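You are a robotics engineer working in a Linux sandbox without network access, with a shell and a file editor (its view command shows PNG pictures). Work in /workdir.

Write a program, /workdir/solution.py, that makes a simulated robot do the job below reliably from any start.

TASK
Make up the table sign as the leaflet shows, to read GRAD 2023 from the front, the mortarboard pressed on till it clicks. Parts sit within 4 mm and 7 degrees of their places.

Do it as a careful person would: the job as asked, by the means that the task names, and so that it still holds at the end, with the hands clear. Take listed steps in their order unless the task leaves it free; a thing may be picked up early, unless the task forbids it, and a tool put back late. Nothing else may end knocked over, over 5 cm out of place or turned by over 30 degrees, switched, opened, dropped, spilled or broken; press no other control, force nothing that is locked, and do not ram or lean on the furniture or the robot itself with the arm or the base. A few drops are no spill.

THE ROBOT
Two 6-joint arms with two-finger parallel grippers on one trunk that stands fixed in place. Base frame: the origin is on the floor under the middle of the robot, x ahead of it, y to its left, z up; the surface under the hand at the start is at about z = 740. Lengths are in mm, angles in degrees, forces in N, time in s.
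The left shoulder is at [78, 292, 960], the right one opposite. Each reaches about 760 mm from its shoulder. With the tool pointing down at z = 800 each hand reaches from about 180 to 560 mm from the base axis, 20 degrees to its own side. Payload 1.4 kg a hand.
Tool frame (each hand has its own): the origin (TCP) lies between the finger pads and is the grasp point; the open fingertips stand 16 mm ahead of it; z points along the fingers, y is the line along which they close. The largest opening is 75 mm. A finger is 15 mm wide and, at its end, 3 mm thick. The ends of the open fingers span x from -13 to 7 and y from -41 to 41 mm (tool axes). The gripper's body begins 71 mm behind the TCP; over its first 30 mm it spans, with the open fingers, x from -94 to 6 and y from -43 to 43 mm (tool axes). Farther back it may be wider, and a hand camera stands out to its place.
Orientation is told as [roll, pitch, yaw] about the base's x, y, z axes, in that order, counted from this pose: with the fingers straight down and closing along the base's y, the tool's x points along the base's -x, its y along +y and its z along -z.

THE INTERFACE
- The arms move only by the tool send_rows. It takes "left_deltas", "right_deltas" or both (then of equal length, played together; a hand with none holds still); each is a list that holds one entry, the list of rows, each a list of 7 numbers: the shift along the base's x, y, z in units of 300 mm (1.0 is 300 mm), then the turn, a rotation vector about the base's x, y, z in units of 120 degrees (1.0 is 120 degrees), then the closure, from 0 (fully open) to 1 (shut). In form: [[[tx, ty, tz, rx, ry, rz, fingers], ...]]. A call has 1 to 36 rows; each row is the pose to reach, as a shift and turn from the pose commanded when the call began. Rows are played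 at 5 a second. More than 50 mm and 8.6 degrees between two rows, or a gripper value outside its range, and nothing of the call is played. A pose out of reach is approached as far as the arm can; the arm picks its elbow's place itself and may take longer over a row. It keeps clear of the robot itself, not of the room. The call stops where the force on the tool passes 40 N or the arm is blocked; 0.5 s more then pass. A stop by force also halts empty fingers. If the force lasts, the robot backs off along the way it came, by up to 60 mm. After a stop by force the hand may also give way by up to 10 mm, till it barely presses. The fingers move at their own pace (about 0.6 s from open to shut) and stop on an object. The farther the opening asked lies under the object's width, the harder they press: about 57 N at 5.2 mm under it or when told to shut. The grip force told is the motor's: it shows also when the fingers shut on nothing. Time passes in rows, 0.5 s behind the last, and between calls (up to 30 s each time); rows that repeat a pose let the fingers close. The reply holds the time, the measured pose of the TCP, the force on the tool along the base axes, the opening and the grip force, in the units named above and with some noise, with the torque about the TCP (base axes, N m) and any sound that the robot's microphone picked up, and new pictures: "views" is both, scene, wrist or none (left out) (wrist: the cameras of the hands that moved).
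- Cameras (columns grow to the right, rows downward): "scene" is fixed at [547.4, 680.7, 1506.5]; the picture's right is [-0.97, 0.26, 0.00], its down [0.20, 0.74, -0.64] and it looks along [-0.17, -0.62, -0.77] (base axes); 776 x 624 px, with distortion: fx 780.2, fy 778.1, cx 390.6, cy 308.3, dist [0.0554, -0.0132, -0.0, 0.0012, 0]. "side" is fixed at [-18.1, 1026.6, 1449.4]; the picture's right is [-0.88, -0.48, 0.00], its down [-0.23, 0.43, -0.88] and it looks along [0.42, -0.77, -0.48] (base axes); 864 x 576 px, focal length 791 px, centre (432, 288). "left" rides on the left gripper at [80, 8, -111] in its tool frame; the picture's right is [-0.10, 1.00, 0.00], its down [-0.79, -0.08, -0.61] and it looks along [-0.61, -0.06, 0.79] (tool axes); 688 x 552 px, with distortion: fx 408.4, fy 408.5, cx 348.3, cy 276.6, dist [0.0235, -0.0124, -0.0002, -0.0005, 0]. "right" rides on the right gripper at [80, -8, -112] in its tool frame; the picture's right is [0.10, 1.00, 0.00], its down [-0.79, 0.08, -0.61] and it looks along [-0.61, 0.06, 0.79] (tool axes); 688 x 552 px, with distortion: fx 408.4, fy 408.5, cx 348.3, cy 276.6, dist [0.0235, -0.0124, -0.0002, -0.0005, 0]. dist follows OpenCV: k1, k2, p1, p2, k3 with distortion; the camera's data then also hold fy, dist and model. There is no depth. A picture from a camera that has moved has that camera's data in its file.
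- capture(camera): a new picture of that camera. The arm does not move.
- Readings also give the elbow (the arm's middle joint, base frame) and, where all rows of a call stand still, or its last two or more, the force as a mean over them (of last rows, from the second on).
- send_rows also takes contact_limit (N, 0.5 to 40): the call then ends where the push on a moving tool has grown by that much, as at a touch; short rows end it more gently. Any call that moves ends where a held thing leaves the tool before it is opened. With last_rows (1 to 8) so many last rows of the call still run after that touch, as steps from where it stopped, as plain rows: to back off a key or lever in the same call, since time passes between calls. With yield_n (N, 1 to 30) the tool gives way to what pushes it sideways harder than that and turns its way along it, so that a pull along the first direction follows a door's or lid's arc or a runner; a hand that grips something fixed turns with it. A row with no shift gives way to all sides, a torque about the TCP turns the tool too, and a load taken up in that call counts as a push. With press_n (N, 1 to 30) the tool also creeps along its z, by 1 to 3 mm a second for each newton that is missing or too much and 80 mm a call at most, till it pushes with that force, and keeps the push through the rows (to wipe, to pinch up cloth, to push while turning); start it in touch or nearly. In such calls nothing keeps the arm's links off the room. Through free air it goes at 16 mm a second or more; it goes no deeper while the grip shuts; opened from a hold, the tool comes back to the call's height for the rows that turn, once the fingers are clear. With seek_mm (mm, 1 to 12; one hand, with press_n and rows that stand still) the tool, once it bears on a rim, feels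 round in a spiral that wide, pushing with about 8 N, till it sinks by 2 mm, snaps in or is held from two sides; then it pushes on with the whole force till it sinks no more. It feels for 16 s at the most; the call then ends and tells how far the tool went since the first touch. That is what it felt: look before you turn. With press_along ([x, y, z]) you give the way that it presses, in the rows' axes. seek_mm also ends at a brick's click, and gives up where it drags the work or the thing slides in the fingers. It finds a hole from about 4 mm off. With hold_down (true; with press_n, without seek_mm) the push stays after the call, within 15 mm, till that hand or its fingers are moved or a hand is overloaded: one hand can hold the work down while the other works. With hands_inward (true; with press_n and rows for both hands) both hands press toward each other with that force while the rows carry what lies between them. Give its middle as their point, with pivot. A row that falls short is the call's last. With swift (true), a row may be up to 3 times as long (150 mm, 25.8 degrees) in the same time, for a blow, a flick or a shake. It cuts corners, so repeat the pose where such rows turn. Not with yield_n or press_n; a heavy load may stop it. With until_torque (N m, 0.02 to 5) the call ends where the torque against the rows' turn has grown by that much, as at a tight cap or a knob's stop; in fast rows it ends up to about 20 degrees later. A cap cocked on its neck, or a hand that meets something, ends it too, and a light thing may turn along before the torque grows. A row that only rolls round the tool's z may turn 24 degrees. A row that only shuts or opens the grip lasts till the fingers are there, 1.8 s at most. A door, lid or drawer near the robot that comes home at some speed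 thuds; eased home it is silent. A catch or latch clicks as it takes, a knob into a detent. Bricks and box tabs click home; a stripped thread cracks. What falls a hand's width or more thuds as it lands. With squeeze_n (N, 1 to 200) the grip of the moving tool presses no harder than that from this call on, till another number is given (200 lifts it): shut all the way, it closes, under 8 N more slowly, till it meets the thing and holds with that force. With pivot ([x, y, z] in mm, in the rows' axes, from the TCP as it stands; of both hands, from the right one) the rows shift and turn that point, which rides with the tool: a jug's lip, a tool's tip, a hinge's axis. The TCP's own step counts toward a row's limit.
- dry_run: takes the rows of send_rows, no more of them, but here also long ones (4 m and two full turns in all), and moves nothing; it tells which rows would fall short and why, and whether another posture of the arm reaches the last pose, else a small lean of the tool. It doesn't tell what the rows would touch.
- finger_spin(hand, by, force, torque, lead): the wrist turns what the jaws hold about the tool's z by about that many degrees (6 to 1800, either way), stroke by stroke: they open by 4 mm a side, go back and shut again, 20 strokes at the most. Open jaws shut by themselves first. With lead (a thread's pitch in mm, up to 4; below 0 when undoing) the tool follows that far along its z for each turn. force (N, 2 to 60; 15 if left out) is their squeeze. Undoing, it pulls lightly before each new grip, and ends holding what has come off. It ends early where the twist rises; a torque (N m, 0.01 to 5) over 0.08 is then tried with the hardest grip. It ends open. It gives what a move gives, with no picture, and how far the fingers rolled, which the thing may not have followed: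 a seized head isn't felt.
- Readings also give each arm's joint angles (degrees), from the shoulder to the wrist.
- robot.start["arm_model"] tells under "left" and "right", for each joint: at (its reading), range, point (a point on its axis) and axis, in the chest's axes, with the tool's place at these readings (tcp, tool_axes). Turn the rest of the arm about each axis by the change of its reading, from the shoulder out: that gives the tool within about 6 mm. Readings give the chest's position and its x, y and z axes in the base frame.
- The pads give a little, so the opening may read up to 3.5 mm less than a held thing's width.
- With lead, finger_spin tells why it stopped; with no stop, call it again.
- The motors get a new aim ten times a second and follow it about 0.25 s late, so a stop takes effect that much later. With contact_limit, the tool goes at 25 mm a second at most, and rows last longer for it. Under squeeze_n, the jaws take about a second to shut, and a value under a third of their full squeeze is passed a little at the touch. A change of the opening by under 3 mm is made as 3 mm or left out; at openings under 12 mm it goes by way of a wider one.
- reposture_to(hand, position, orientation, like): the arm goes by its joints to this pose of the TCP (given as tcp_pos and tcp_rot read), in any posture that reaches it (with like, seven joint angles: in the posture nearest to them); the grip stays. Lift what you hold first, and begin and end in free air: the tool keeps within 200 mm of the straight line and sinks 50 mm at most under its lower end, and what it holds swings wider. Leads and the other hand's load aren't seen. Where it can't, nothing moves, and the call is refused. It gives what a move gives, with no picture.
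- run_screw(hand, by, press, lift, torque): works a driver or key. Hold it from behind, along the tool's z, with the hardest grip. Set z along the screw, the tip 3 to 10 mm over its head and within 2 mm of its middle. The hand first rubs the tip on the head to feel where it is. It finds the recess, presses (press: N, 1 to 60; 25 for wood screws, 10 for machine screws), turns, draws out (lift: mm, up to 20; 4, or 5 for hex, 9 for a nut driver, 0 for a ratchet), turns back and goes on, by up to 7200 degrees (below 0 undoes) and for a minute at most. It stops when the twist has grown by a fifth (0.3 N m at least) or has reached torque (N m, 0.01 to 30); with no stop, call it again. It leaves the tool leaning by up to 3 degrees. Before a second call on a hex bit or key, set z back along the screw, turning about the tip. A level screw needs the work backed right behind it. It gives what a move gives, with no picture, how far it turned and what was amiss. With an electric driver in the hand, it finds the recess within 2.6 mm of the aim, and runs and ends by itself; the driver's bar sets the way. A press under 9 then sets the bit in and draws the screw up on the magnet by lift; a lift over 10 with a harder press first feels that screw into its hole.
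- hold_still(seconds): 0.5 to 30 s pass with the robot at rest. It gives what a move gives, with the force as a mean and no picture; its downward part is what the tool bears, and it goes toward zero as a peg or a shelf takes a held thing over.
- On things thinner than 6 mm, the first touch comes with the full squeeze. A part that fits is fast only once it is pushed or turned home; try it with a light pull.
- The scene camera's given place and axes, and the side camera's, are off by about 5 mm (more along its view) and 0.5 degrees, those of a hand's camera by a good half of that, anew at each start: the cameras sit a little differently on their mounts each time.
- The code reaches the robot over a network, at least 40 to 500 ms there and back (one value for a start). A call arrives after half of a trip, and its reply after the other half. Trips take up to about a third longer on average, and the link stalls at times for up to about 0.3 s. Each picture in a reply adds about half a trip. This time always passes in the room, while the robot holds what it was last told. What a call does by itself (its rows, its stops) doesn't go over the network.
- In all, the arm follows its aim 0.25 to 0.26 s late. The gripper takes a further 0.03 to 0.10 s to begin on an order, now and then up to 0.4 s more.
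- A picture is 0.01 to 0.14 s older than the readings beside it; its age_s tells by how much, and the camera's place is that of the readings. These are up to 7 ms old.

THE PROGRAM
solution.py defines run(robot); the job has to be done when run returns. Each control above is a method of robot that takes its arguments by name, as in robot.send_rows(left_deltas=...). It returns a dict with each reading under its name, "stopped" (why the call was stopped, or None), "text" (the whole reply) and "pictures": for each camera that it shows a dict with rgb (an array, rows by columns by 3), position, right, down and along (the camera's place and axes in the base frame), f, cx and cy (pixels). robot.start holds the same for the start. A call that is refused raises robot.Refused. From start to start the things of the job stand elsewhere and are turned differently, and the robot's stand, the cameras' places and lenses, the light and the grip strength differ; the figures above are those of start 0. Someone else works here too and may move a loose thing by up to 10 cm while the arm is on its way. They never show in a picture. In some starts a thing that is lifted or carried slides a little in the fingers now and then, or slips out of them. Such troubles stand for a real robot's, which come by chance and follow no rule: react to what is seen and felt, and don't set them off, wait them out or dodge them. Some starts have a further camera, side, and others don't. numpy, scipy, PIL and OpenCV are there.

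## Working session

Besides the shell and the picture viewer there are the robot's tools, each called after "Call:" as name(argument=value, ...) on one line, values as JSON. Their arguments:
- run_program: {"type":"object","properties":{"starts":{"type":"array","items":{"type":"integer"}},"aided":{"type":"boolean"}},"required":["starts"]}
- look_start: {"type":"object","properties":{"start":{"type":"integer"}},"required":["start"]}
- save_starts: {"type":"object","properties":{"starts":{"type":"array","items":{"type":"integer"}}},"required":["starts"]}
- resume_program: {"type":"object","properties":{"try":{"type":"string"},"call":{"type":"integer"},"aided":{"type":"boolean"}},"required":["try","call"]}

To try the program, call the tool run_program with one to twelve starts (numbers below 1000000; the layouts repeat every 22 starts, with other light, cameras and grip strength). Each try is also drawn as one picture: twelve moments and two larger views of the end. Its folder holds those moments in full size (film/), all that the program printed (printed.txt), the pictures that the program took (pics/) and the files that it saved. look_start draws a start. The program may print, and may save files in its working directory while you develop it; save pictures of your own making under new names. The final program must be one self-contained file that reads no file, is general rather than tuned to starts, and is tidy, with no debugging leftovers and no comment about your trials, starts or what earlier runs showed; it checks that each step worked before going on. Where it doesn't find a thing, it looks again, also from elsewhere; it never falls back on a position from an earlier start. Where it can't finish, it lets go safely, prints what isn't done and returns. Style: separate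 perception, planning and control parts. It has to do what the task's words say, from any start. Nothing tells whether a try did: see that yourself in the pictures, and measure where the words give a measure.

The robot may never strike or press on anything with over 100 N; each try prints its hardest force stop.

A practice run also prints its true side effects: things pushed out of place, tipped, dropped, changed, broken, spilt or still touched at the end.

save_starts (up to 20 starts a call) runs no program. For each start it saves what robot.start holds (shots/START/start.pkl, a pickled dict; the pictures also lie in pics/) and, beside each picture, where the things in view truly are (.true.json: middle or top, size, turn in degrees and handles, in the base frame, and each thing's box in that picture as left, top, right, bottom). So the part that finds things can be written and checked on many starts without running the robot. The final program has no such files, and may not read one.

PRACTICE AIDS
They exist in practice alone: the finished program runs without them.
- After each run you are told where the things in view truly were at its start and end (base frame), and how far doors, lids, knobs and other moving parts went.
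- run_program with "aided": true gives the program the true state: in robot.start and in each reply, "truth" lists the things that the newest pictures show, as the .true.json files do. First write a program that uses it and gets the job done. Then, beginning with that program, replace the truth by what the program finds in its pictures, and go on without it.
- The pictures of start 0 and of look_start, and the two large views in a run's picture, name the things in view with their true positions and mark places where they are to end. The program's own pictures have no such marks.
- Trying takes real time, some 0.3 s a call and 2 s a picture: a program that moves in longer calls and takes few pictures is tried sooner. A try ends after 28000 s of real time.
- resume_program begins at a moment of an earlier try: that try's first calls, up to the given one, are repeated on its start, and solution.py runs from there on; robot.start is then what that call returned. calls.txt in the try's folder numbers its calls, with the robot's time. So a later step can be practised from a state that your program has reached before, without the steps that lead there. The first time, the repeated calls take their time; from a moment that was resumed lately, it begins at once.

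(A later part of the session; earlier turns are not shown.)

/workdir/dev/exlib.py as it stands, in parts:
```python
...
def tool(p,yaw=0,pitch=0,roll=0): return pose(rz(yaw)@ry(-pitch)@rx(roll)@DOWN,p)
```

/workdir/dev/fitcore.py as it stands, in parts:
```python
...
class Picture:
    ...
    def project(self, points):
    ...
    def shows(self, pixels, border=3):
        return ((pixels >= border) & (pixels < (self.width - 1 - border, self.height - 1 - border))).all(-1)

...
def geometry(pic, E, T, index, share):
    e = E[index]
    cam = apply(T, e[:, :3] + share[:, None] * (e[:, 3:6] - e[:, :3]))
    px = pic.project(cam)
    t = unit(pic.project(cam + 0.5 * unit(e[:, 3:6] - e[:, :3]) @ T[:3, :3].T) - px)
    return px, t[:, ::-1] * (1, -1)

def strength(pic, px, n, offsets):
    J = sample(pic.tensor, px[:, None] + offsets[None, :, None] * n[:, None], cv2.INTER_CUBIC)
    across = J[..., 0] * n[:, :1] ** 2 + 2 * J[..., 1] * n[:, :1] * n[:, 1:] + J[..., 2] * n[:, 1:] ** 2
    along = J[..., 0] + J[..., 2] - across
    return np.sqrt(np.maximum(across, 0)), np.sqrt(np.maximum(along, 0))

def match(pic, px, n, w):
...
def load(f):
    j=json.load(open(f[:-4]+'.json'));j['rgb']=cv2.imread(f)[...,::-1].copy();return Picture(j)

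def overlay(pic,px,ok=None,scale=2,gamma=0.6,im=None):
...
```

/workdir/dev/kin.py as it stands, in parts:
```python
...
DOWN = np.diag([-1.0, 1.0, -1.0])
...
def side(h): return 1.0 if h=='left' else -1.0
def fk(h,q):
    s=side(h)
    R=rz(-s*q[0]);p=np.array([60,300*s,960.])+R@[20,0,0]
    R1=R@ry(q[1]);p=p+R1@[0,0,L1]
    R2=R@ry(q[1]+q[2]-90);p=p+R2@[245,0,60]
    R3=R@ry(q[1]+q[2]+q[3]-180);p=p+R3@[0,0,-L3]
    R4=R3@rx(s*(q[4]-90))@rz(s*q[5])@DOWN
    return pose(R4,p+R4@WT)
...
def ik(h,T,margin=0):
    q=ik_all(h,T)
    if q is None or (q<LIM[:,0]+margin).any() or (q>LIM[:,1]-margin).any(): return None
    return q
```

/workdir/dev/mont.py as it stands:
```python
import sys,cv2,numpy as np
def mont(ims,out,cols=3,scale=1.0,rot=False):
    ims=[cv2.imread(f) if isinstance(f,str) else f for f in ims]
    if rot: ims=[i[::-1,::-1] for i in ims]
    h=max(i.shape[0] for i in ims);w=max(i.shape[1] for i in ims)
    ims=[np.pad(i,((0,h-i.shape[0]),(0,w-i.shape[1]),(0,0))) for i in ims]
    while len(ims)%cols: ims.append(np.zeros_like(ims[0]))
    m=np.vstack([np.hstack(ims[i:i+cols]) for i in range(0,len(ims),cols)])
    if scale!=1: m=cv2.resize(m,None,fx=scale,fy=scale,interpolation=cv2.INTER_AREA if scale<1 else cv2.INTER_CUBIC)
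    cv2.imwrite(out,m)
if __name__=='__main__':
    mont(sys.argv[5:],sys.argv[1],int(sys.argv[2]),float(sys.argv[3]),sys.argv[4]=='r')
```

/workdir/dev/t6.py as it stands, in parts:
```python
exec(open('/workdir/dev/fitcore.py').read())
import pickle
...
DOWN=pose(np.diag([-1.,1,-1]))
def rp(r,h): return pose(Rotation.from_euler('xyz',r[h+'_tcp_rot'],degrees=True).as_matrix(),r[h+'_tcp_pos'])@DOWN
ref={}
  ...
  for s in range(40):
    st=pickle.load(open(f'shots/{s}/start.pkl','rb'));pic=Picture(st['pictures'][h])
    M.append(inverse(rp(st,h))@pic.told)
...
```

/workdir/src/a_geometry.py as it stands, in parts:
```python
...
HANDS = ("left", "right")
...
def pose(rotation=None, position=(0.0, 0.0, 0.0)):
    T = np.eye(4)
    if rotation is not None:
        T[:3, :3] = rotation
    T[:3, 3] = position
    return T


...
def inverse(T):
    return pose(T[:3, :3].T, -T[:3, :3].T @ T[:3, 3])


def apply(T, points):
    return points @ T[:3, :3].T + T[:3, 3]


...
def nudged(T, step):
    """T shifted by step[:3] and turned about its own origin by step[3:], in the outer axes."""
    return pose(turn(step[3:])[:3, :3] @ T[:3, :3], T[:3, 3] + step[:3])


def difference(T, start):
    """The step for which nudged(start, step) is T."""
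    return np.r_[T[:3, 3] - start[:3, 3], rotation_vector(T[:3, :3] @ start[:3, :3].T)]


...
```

View /workdir/dev/m.png

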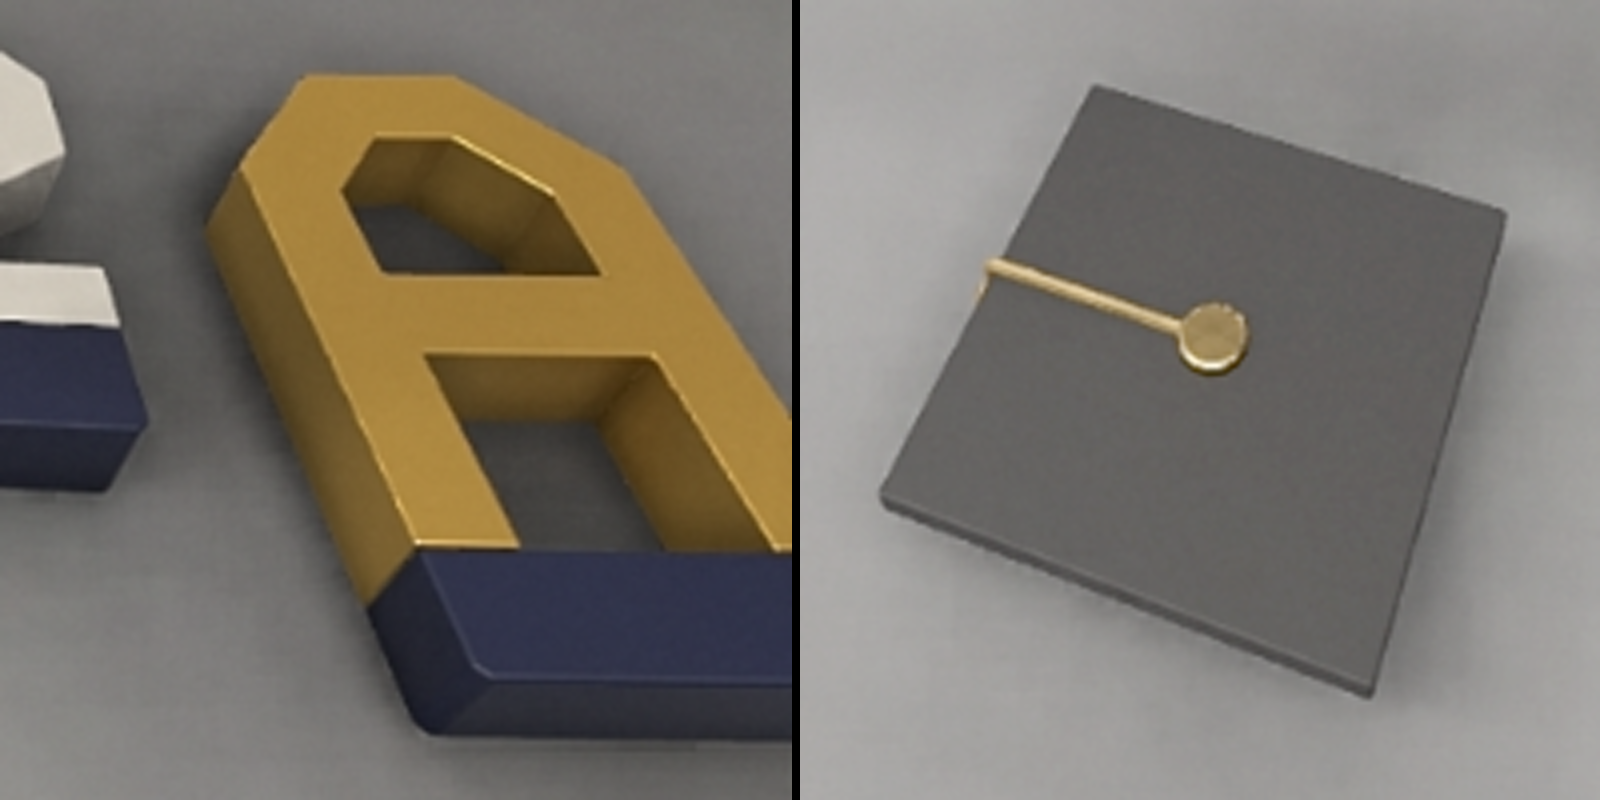

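View /workdir/dev/m2.png

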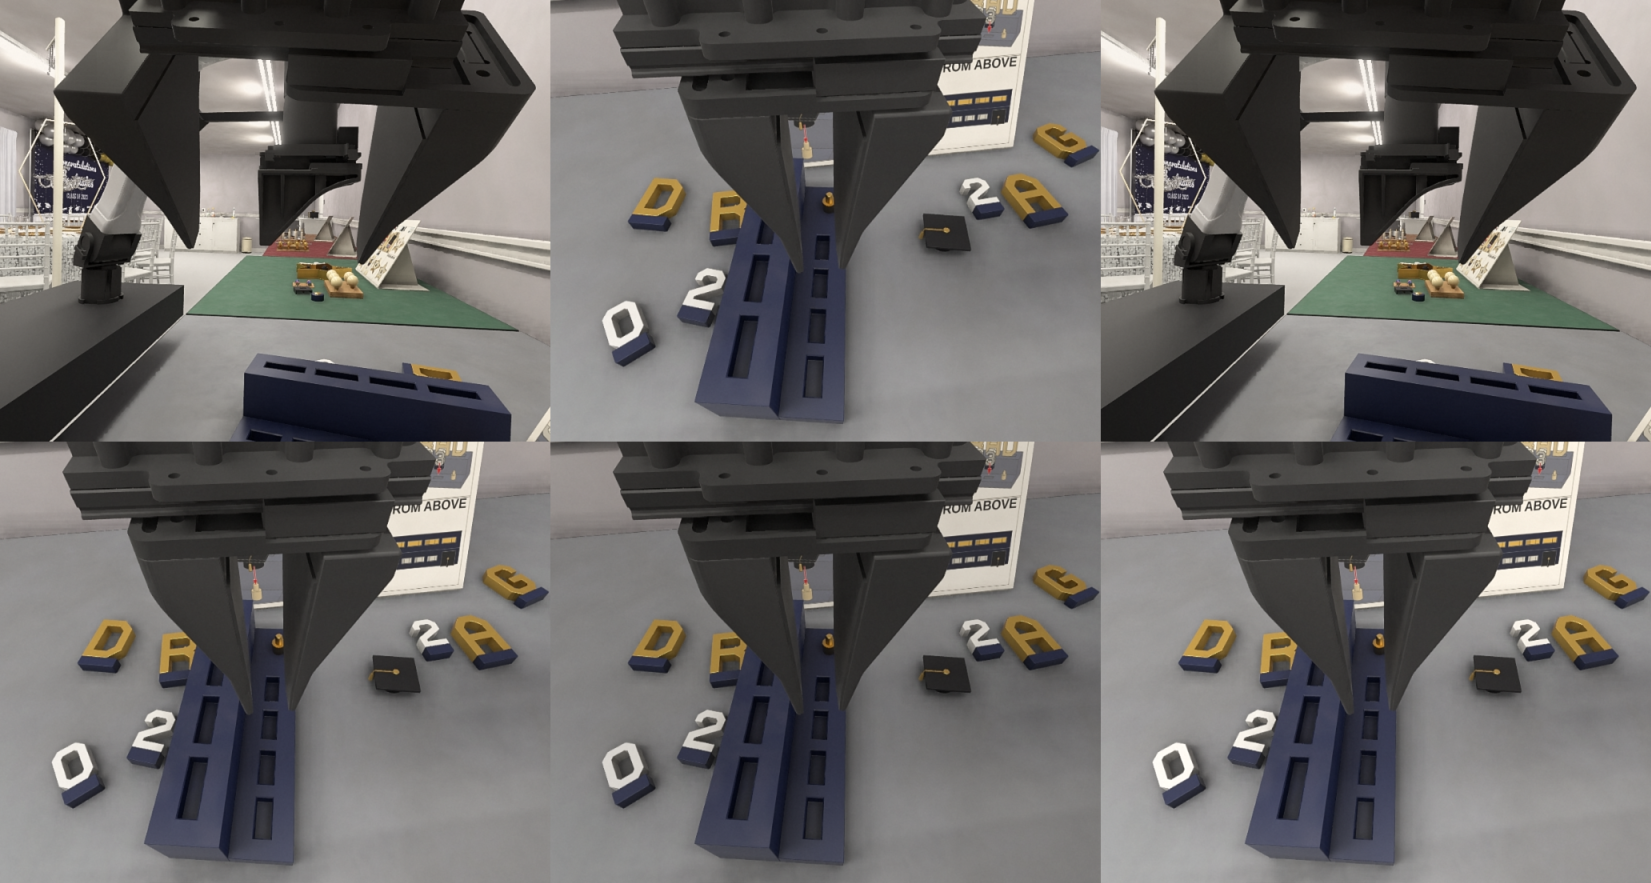

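```bash
cd /workdir; cat > dev/explore.py <<'E'
def run(robot):
    rng=np.random.default_rng(int(abs(robot.start['left_tcp_pos'][1])))
    st={'r':robot.start};cmd={};log=[]
    def eul(T): return [float(x) for x in Rot.from_matrix(T[:3,:3]@DOWN).as_euler('xyz',degrees=True)]
    def send(h,Ts,g,**kw):
        for k in range(0,len(Ts),36):
            b=cmd[h];part=Ts[k:k+36]
            rows=[[float(x) for x in list((t[:3,3]-b[:3,3])/300)+list(np.degrees(Rot.from_matrix(t[:3,:3]@b[:3,:3].T).as_rotvec())/120)+[g]] for t in part]
            kk=dict(kw) if k+36>=len(Ts) else {}
            st['r']=robot.send_rows(**{h+'_deltas':[rows]},**kk);cmd[h]=part[-1]
    def path(h,q0,q1):
        n=1
        while True:
            Ts=[fk(h,q0+(q1-q0)*i/n) for i in range(n+1)]
            if all(np.linalg.norm(a[:3,3]-b[:3,3])<45 and np.degrees(Rot.from_matrix(b[:3,:3]@a[:3,:3].T).magnitude())<8 for a,b in zip(Ts,Ts[1:])): return Ts[1:]
            n+=1
    pts=np.array([[0,0,16],[0,40,16],[0,-40,16],[-94,60,-50],[-94,-60,-50],[95,0,-110],[-44,0,-200],[10,60,-55],[10,-60,-55]])
    def low(T): return (pts@T[:3,:3].T+T[:3,3])[:,2].min()
    def far(T): return (pts@T[:3,:3].T+T[:3,3])[:,0].max()
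    park={h:tool([300,450*side(h),1010],0,10) for h in ('left','right')}
    for h in park:
        st['r']=robot.reposture_to(hand=h,position=[float(x) for x in park[h][:3,3]],orientation=eul(park[h]));cmd[h]=park[h]
    P=np.array([t['centre'] for t in robot.start['truth'] if 'plinth' in t['name']][0])
    for h in park:
        q=ik(h,park[h]);n=0
        for it in range(200000):
            T=tool([rng.uniform(280,620),rng.uniform(-250,250),rng.uniform(850,1000)],rng.uniform(-100,100),rng.uniform(-10,70),rng.uniform(-50,50))
            c=T[:3,:3].T@(P-T[:3,3])-[80,0,-111];d=c@[-0.61,0,0.79];v=c@[-0.79,0,-0.61]
            if not(150<d<360 and abs(c[1])<0.35*d and -0.55<v/d<-0.12): continue
            q1=ik(h,T,6)
            if q1 is None or low(T)<850 or far(T)>660: continue
            s=rng.choice([-1,1],6);Ts=path(h,q,q1-2.5*s)
            if min(low(t) for t in Ts)<840 or max(far(t) for t in Ts)>680: continue
            Ts+=[Ts[-1]]*2+path(h,q1-2.5*s,q1-1.2*s)+[T]*4
            g=[0,0.3,0.55,0.79,0,1][n%6]
            send(h,Ts,g,views='wrist');q=q1;n+=1
            log.append((h,q1,s,st['r']))
            for t in st['r'].get('truth',[]):
                if 'plinth' in t['name']: P=np.array(t['centre'])
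            if st['r']['stopped']: print('stopped',st['r']['stopped'])
            if n==26: break
        up=cmd[h].copy();
        st['r']=robot.reposture_to(hand=h,position=[float(x) for x in park[h][:3,3]],orientation=eul(park[h]));cmd[h]=park[h]
    pickle.dump((robot.start,log),open('cal.pkl','wb'))
E
cat dev/kin.py dev/exlib.py dev/explore.py > solution.py
```

```text
(no output)
```

Call:
run_program(starts=[0,2,4], aided=true)

```text
start 0: the program ran to its end; ended at 211 s after 56 calls; force stops 0; side effects: none; picture: runs/008_start0/film.png
truly, at the start (base frame, mm): sign plinth middle [482.0, 68.0, 779.0], turned -13.0 degrees; g-shaped letter middle [671.0, -337.0, 748.0], turned -71.0 degrees; r-shaped letter middle [591.0, 206.0, 748.0], turned -89.0 degrees; a-shaped letter middle [563.0, -223.0, 748.0], turned -84.0 degrees; d-shaped letter middle [630.0, 311.0, 748.0], turned -104.0 degrees; two-shaped numeral middle [575.0, -154.0, 748.0], turned -87.0 degrees; zero-shaped numeral middle [441.0, 313.0, 748.0], turned -62.0 degrees; two-shaped numeral middle [471.0, 231.0, 748.0], turned -109.0 degrees; three-shaped numeral middle [358.0, -300.0, 748.0], turned -63.0 degrees; mortarboard middle [516.0, -76.0, 751.0], turned 167.0 degrees
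truly, at the end (base frame, mm): sign plinth middle [482.0, 68.0, 779.0], turned -13.0 degrees; g-shaped letter middle [671.0, -337.0, 748.0], turned -71.0 degrees; r-shaped letter middle [591.0, 206.0, 748.0], turned -89.0 degrees; a-shaped letter middle [563.0, -223.0, 748.0], turned -84.0 degrees; d-shaped letter middle [630.0, 311.0, 748.0], turned -104.0 degrees; two-shaped numeral middle [575.0, -154.0, 748.0], turned -87.0 degrees; zero-shaped numeral middle [441.0, 313.0, 748.0], turned -62.0 degrees; two-shaped numeral middle [471.0, 231.0, 748.0], turned -109.0 degrees; three-shaped numeral middle [358.0, -300.0, 748.0], turned -63.0 degrees; mortarboard middle [516.0, -76.0, 751.0], turned 167.0 degrees

start 2: the program ran to its end; ended at 229 s after 56 calls; force stops 0; side effects: none; picture: runs/008_start2/film.png
truly, at the start (base frame, mm): sign plinth middle [516.0, 48.0, 779.0], turned -89.0 degrees; g-shaped letter middle [605.0, -293.0, 748.0], turned -122.0 degrees; r-shaped letter middle [562.0, 271.0, 748.0], turned -97.0 degrees; a-shaped letter middle [610.0, -167.0, 748.0], turned -49.0 degrees; d-shaped letter middle [577.0, 398.0, 748.0], turned -114.0 degrees; two-shaped numeral middle [399.0, -189.0, 748.0], turned -112.0 degrees; zero-shaped numeral middle [435.0, 334.0, 748.0], turned -103.0 degrees; two-shaped numeral middle [388.0, 223.0, 748.0], turned -123.0 degrees; three-shaped numeral middle [487.0, -186.0, 748.0], turned -75.0 degrees; mortarboard middle [390.0, -44.0, 751.0], turned 177.0 degrees
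truly, at the end (base frame, mm): sign plinth middle [516.0, 48.0, 779.0], turned -89.0 degrees; g-shaped letter middle [605.0, -293.0, 748.0], turned -122.0 degrees; r-shaped letter middle [562.0, 271.0, 748.0], turned -97.0 degrees; a-shaped letter middle [610.0, -167.0, 748.0], turned -49.0 degrees; d-shaped letter middle [577.0, 398.0, 748.0], turned -114.0 degrees; two-shaped numeral middle [399.0, -189.0, 748.0], turned -112.0 degrees; zero-shaped numeral middle [435.0, 334.0, 748.0], turned -103.0 degrees; two-shaped numeral middle [388.0, 223.0, 748.0], turned -123.0 degrees; three-shaped numeral middle [487.0, -186.0, 748.0], turned -75.0 degrees; mortarboard middle [390.0, -44.0, 751.0], turned 177.0 degrees

start 4: the program ran to its end; ended at 203 s after 56 calls; force stops 0; side effects: none; picture: runs/008_start4/film.png
truly, at the start (base frame, mm): sign plinth middle [372.0, -19.0, 779.0], turned -152.0 degrees; g-shaped letter middle [577.0, -365.0, 748.0], turned -94.0 degrees; r-shaped letter middle [626.0, 142.0, 748.0], turned -81.0 degrees; a-shaped letter middle [568.0, -265.0, 748.0], turned -89.0 degrees; d-shaped letter middle [621.0, 262.0, 748.0], turned -105.0 degrees; two-shaped numeral middle [546.0, -187.0, 748.0], turned -83.0 degrees; zero-shaped numeral middle [512.0, 269.0, 748.0], turned -111.0 degrees; two-shaped numeral middle [413.0, 164.0, 748.0], turned -89.0 degrees; three-shaped numeral middle [452.0, -252.0, 748.0], turned -102.0 degrees; mortarboard middle [329.0, -245.0, 751.0], turned -15.0 degrees
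truly, at the end (base frame, mm): sign plinth middle [372.0, -19.0, 779.0], turned -152.0 degrees; g-shaped letter middle [577.0, -365.0, 748.0], turned -94.0 degrees; r-shaped letter middle [626.0, 142.0, 748.0], turned -81.0 degrees; a-shaped letter middle [568.0, -265.0, 748.0], turned -89.0 degrees; d-shaped letter middle [621.0, 262.0, 748.0], turned -105.0 degrees; two-shaped numeral middle [546.0, -187.0, 748.0], turned -83.0 degrees; zero-shaped numeral middle [512.0, 269.0, 748.0], turned -111.0 degrees; two-shaped numeral middle [413.0, 164.0, 748.0], turned -89.0 degrees; three-shaped numeral middle [452.0, -252.0, 748.0], turned -102.0 degrees; mortarboard middle [329.0, -245.0, 751.0], turned -15.0 degrees
```

```bash
ls /workdir/runs
```

```text
002_start1
004_start0
005_start0
006_start1
007_start1
008_start0
008_start2
008_start4
```

```bash
cd /workdir; python3 - <<'E'
import cv2,numpy as np,sys,json,glob,pickle
sys.path.insert(0,'dev')
from mont import mont
st,log=pickle.load(open('runs/008_start0/cal.pkl','rb'))
print([ (h[0],r[h+'_width']) for h,q,s,r in log])
for name,lo,hi in (('m',74,76),('m2',14,18)):
    ims=[r['pictures'][h]['rgb'].astype(float) for h,q,s,r in log if h=='left' and lo<r[h+'_width']<hi]
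    m=np.mean(ims,0);m=(255*np.clip(m/150.,0,1)**0.7).astype(np.uint8)[150:,:,::-1]
    m=cv2.resize(m,None,fx=2.5,fy=2.5,interpolation=cv2.INTER_CUBIC)
    for x in range(0,688,50): cv2.line(m,(int((x+.5)*2.5),0),(int((x+.5)*2.5),12),(0,0,255));cv2.putText(m,str(x),(int(x*2.5),25),0,0.5,(0,0,255))
    for y in range(150,552,50): cv2.line(m,(0,int((y-149.5)*2.5)),(12,int((y-149.5)*2.5)),(0,0,255));cv2.putText(m,str(y),(14,int((y-150)*2.5)+5),0,0.5,(0,0,255))
    cv2.imwrite(f'dev/{name}.png',m)
E
```

```text
[('l', 74.9), ('l', 53.0), ('l', 34.1), ('l', 16.1), ('l', 74.9), ('l', 0.0), ('l', 74.9), ('l', 53.0), ('l', 34.1), ('l', 16.1), ('l', 74.9), ('l', 0.0), ('l', 74.6), ('l', 52.8), ('l', 33.6), ('l', 15.6), ('l', 74.4), ('l', 0.0), ('l', 74.9), ('l', 53.0), ('l', 34.1), ('l', 16.1), ('l', 74.9), ('l', 0.0), ('l', 74.9), ('l', 52.8), ('r', 74.9), ('r', 53.0), ('r', 34.1), ('r', 16.1), ('r', 74.9), ('r', 0.0), ('r', 74.9), ('r', 53.0), ('r', 34.1), ('r', 16.1), ('r', 74.6), ('r', 0.0), ('r', 74.4), ('r', 52.3), ('r', 33.4), ('r', 15.4), ('r', 74.9), ('r', 0.0), ('r', 74.9), ('r', 53.0), ('r', 34.1), ('r', 16.1), ('r', 74.9), ('r', 0.0), ('r', 74.9), ('r', 53.0)]
```

View /workdir/dev/m.png

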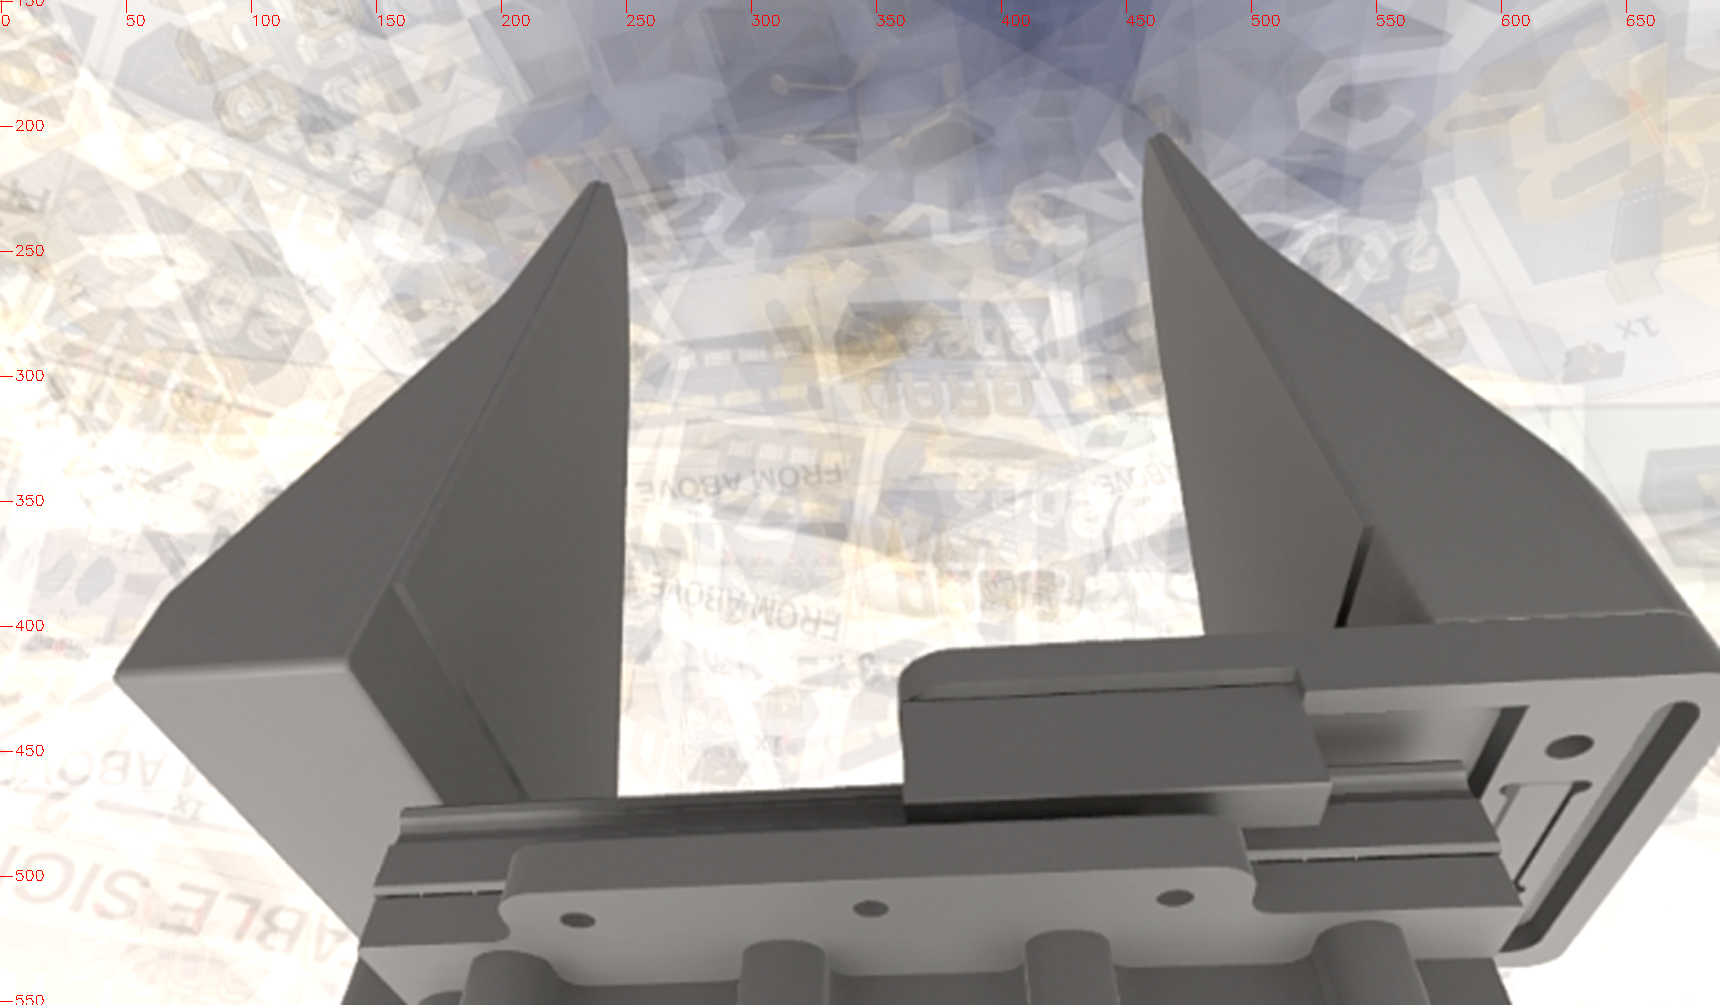

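View /workdir/dev/m2.png

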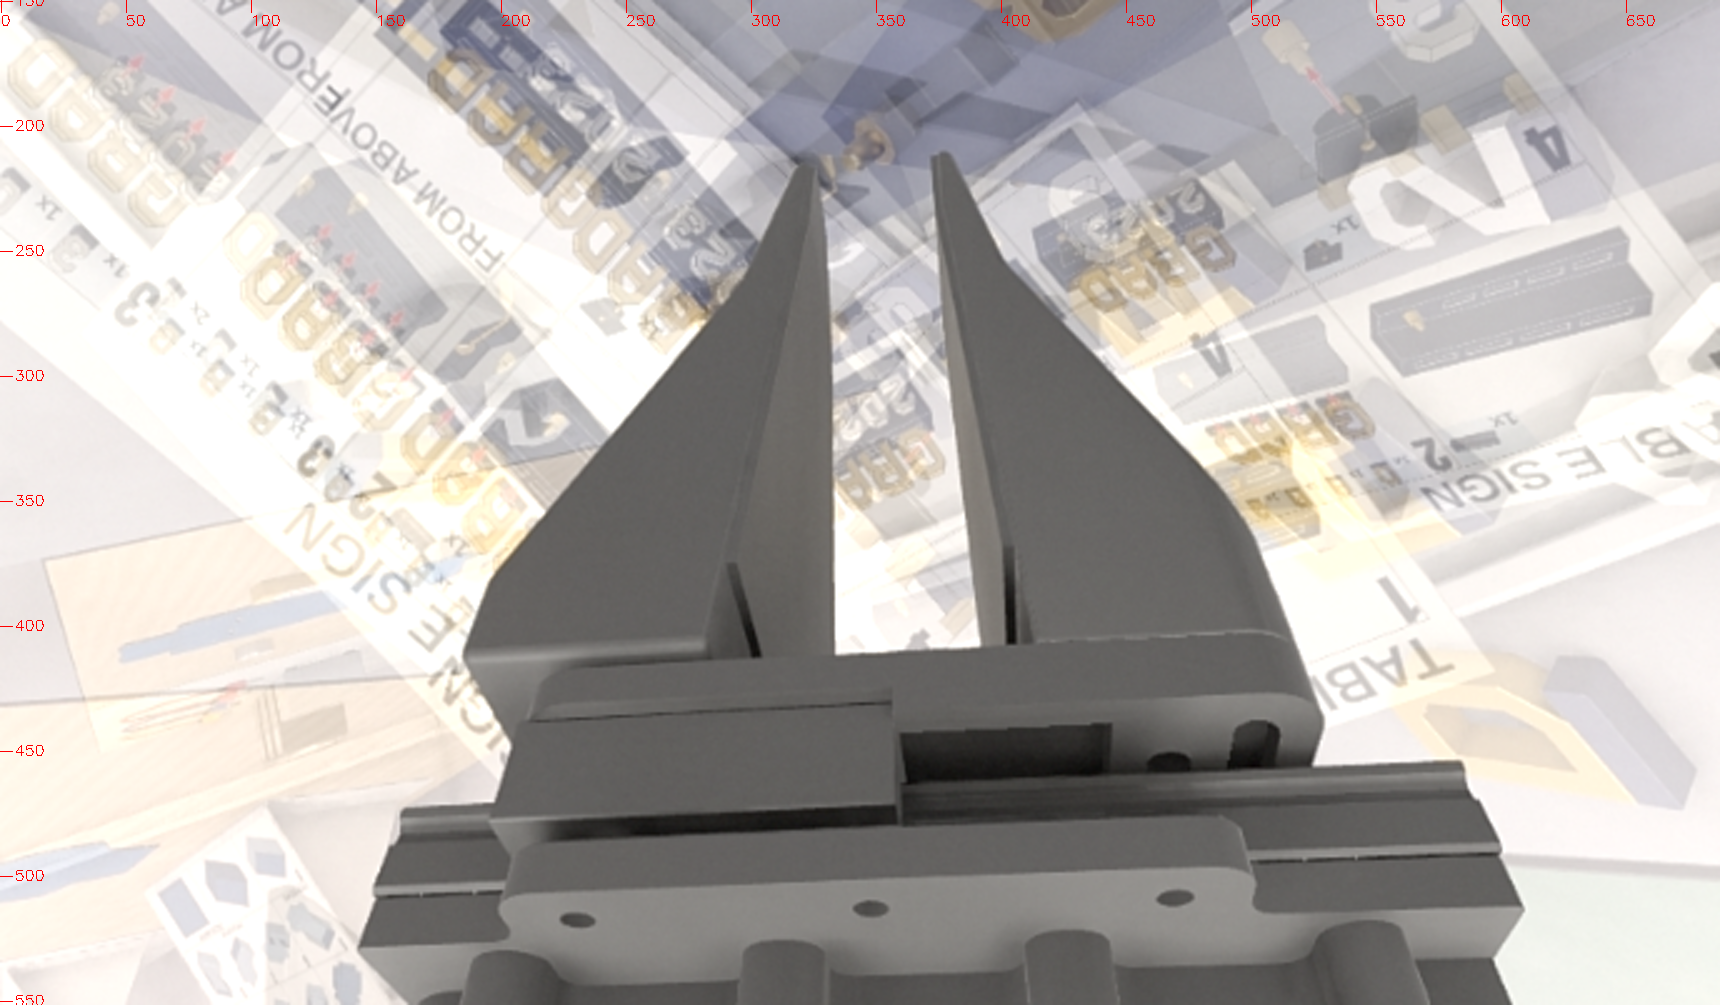

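```bash
cd /workdir; cat > dev/fit_grip.py <<'E'
exec(open('/workdir/dev/fitcore.py').read())
import sys,pickle;sys.path.insert(0,'dev')
from mont import mont
np.set_printoptions(precision=2,suppress=True,linewidth=200)
DOWN=pose(np.diag([-1.,1,-1]))
def rp(r,h): return pose(Rotation.from_euler('xyz',r[h+'_tcp_rot'],degrees=True).as_matrix(),r[h+'_tcp_pos'])@DOWN
names='xf zt t0 tk zk ts zs za xb0 xb1 zb1 xb2 zb2 yin zp xr zr zp2'.split()
x0=np.array([7,16,2.7,7.5,-13,24.5,-50,-60,-5,-25,-5,-52,-35,0,-61,-3,-70,-66.])
def lines(x,w,s):
    xf,zt,t0,tk,zk,ts,zs,za,xb0,xb1,zb1,xb2,zb2,yin,zp,xr,zr,zp2=x
    L=[];h=w/2
    for f in (-1,1):
        P=[(xf,f*(h+t0),zt),(xf,f*(h+tk),zk),(xf,f*(h+ts),zs),(xf,f*(h+ts),za)]
        L+=list(zip(P,P[1:]))
        if w>25:
            P=[(xf,f*(h+yin),zt),(xb0,f*(h+yin),zt),(xb1,f*(h+yin),zb1),(xb2,f*(h+yin),zb2)]
            L+=list(zip(P,P[1:]))
    L.append(((xf,-h-ts+2,za),(xf,-h-6,za)))
    if w>60:
        L.append(((xf-2,-h-ts,za),(xf-25,-h-ts,za)))
        L.append(((xf,h-30,zp),(xf,h-12,zp)))
        L.append(((xr,-20,zr),(xr,0,zr)))
    L=np.array(L,float)*(1,s,1)
    return np.c_[L.reshape(-1,6),np.zeros((len(L),9))]
def samples(pic,E,T,sp=4):
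    ends=pic.project(apply(T,E[:,:6].reshape(-1,2,3)));c=np.maximum(np.round(np.linalg.norm(ends[:,1]-ends[:,0],axis=1)/sp).astype(int),1)
    idx=np.repeat(np.arange(len(E)),c);sh=np.concatenate([0.08+0.84*(np.arange(n)+.5)/n for n in c])
    k=pic.shows(geometry(pic,E,T,idx,sh)[0]);return idx[k],sh[k]
groups=[]
for h in HANDS:
    M=[]
    for s in range(40):
        st=pickle.load(open(f'shots/{s}/start.pkl','rb'));pic=Picture(st['pictures'][h]);pic.tensor=pic.tensor[:,:]
        M.append(inverse(rp(st,h))@pic.told);V=[(pic,st[h+'_width'])]
        if s in(0,2,4):
            V+=[(Picture(r['pictures'][h]),r[h+'_width']) for hh,q,sg,r in pickle.load(open(f'runs/008_start{s}/cal.pkl','rb'))[1] if hh==h and r[h+'_width']>5][:12]
        groups.append(dict(h=h,s=1 if h=='left' else -1,V=V,d=np.zeros(6),n=s))
    D=np.array([difference(m,M[0]) for m in M]);m=nudged(M[0],D.mean(0));print(h,D.std(0),m[:3].round(4).tolist())
    for g,mm in zip(groups[-40:],M): g['M']=m;g['told']=difference(mm,m)
Tof=lambda g,d=0:inverse(nudged(g['M'],g['d']+d))
rng=np.random.default_rng(0)
for g in groups:
    pic,w=g['V'][0];E=lines(x0,w,g['s'])
    for W,sd in ((45,3.5),(15,1.2)):
        idx,sh=samples(pic,E,Tof(g));px,n=geometry(pic,E,Tof(g),idx,sh);off=np.arange(-W,W+1.)
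        a,t=strength(pic,px,n,off);a=np.maximum(a-1.5*t,0);S=ndimage.gaussian_filter1d(ndimage.maximum_filter1d(a/(a+.05),3,axis=1),2,axis=1)
        J=np.stack([((geometry(pic,E,Tof(g,np.eye(6)[k]*.01),idx,sh)[0]-px)*n).sum(1)/.01 for k in range(3)],1)
        D=rng.normal(0,sd,(6000,3));sc=S[np.arange(len(S)),np.clip(np.round(D@J.T)+W,0,2*W).astype(int)].mean(1)
        g['d'][:3]+=D[np.argsort(-sc)[:5]].mean(0)
x=x0.copy();nx=len(x)
for W in (8,6,4,3,2,2,1.5,1.5):
    N=nx+6*len(groups);H=np.zeros((N,N));b=np.zeros(N);res=[]
    for i,g in enumerate(groups):
        ix=np.r_[:nx,nx+6*i:nx+6*i+6]
        for pic,w in g['V']:
            E=lines(x,w,g['s']);T=Tof(g);idx,sh=samples(pic,E,T);px,n=geometry(pic,E,T,idx,sh);ok,s,a=match(pic,px,n,W)
            J=np.stack([((geometry(pic,lines(x+.01*np.eye(nx)[k],w,g['s']),T,idx,sh)[0]-px)*n).sum(1)/.01 for k in range(nx)]+[((geometry(pic,E,Tof(g,np.eye(6)[k]*.01),idx,sh)[0]-px)*n).sum(1)/.01 for k in range(6)],1)
            wt=ok*(a/(a+.03))/(1+(s/(.35*W))**2)
            H[np.ix_(ix,ix)]+=J.T@(J*wt[:,None]);b[ix]+=J.T@(s*wt);res.append((ok.mean(),np.sqrt(np.median(s[ok]**2))))
        p=1/np.array([2,2,2,.5,.5,.5])**2;H[ix[nx:],ix[nx:]]+=p;b[ix[nx:]]-=p*g['d']
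    H[range(nx),range(nx)]+=0.05;b[:nx]+=0.05*(x0-x)
    d=np.linalg.solve(H,b);x+=d[:nx]
    for i,g in enumerate(groups): g['d']+=d[nx+6*i:nx+6*i+6]
    print(W,np.mean(res,0),np.min(res,0))
print(dict(zip(names,x.round(2).tolist())))
for k in (0,40):
    D=np.array([g['d'] for g in groups[k:k+40]]);Tt=np.array([g['told'] for g in groups[k:k+40]]);print('mean',D.mean(0),'sd',D.std(0),'max',abs(D).max(0),'sd vs told',(D-Tt).std(0))
pickle.dump({(g['n'],g['h']):nudged(g['M'],g['d']) for g in groups},open('dev/mounts.pkl','wb'))
ims=[]
for g,v in ((groups[0],0),(groups[0],3),(groups[47],0),(groups[42],4)):
    pic,w=g['V'][v];E=lines(x,w,g['s']);px,n=geometry(pic,E,Tof(g),*samples(pic,E,Tof(g)));ims.append(overlay(pic,px,match(pic,px,n,1)[0])[300:])
mont(ims,'dev/m.png',2,0.65)
E
time python3 dev/fit_grip.py
```

```text
left [0.42 0.52 0.15 0.05 0.05 0.06] [[-0.0975, -0.7869, -0.6093, 80.0639], [0.9952, -0.077, -0.0597, 7.676], [0.0001, -0.6122, 0.7907, -112.1886]]
right [0.87 0.8  0.2  0.04 0.05 0.06] [[0.0974, -0.7867, -0.6095, 79.9624], [0.9952, 0.0772, 0.0594, -8.0604], [0.0003, -0.6124, 0.7905, -110.5189]]
8 [0.94 1.04] [0.85 0.73]
6 [0.94 0.57] [0.86 0.26]
4 [0.93 0.41] [0.85 0.2 ]
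3 [0.92 0.31] [0.82 0.14]
2 [0.9  0.25] [0.8 0.1]
2 [0.9  0.23] [0.78 0.09]
1.5 [0.88 0.2 ] [0.78 0.09]
1.5 [0.88 0.19] [0.78 0.08]
{'xf': 7.12, 'zt': 18.85, 't0': 2.22, 'tk': 7.46, 'zk': -11.27, 'ts': 24.8, 'zs': -53.46, 'za': -61.25, 'xb0': -5.77, 'xb1': -18.19, 'zb1': 5.08, 'xb2': -46.45, 'zb2': -38.49, 'yin': 0.86, 'zp': -63.18, 'xr': 6.42, 'zr': -76.21, 'zp2': -66.0}
mean [-0.44  1.13  0.97  0.05  0.29  0.2 ] sd [2.7  1.74 2.57 0.2  0.19 0.15] max [6.17 5.47 6.7  0.53 0.67 0.51] sd vs told [2.66 1.9  2.56 0.21 0.19 0.15]
mean [ 0.33 -0.14 -0.96 -0.13  0.4  -0.3 ] sd [2.64 1.61 2.77 0.18 0.17 0.15] max [5.5  4.02 5.81 0.51 0.77 0.74] sd vs told [2.94 1.89 2.79 0.19 0.18 0.17]
real	0m18.516s
user	0m18.683s
sys	0m1.288s
```

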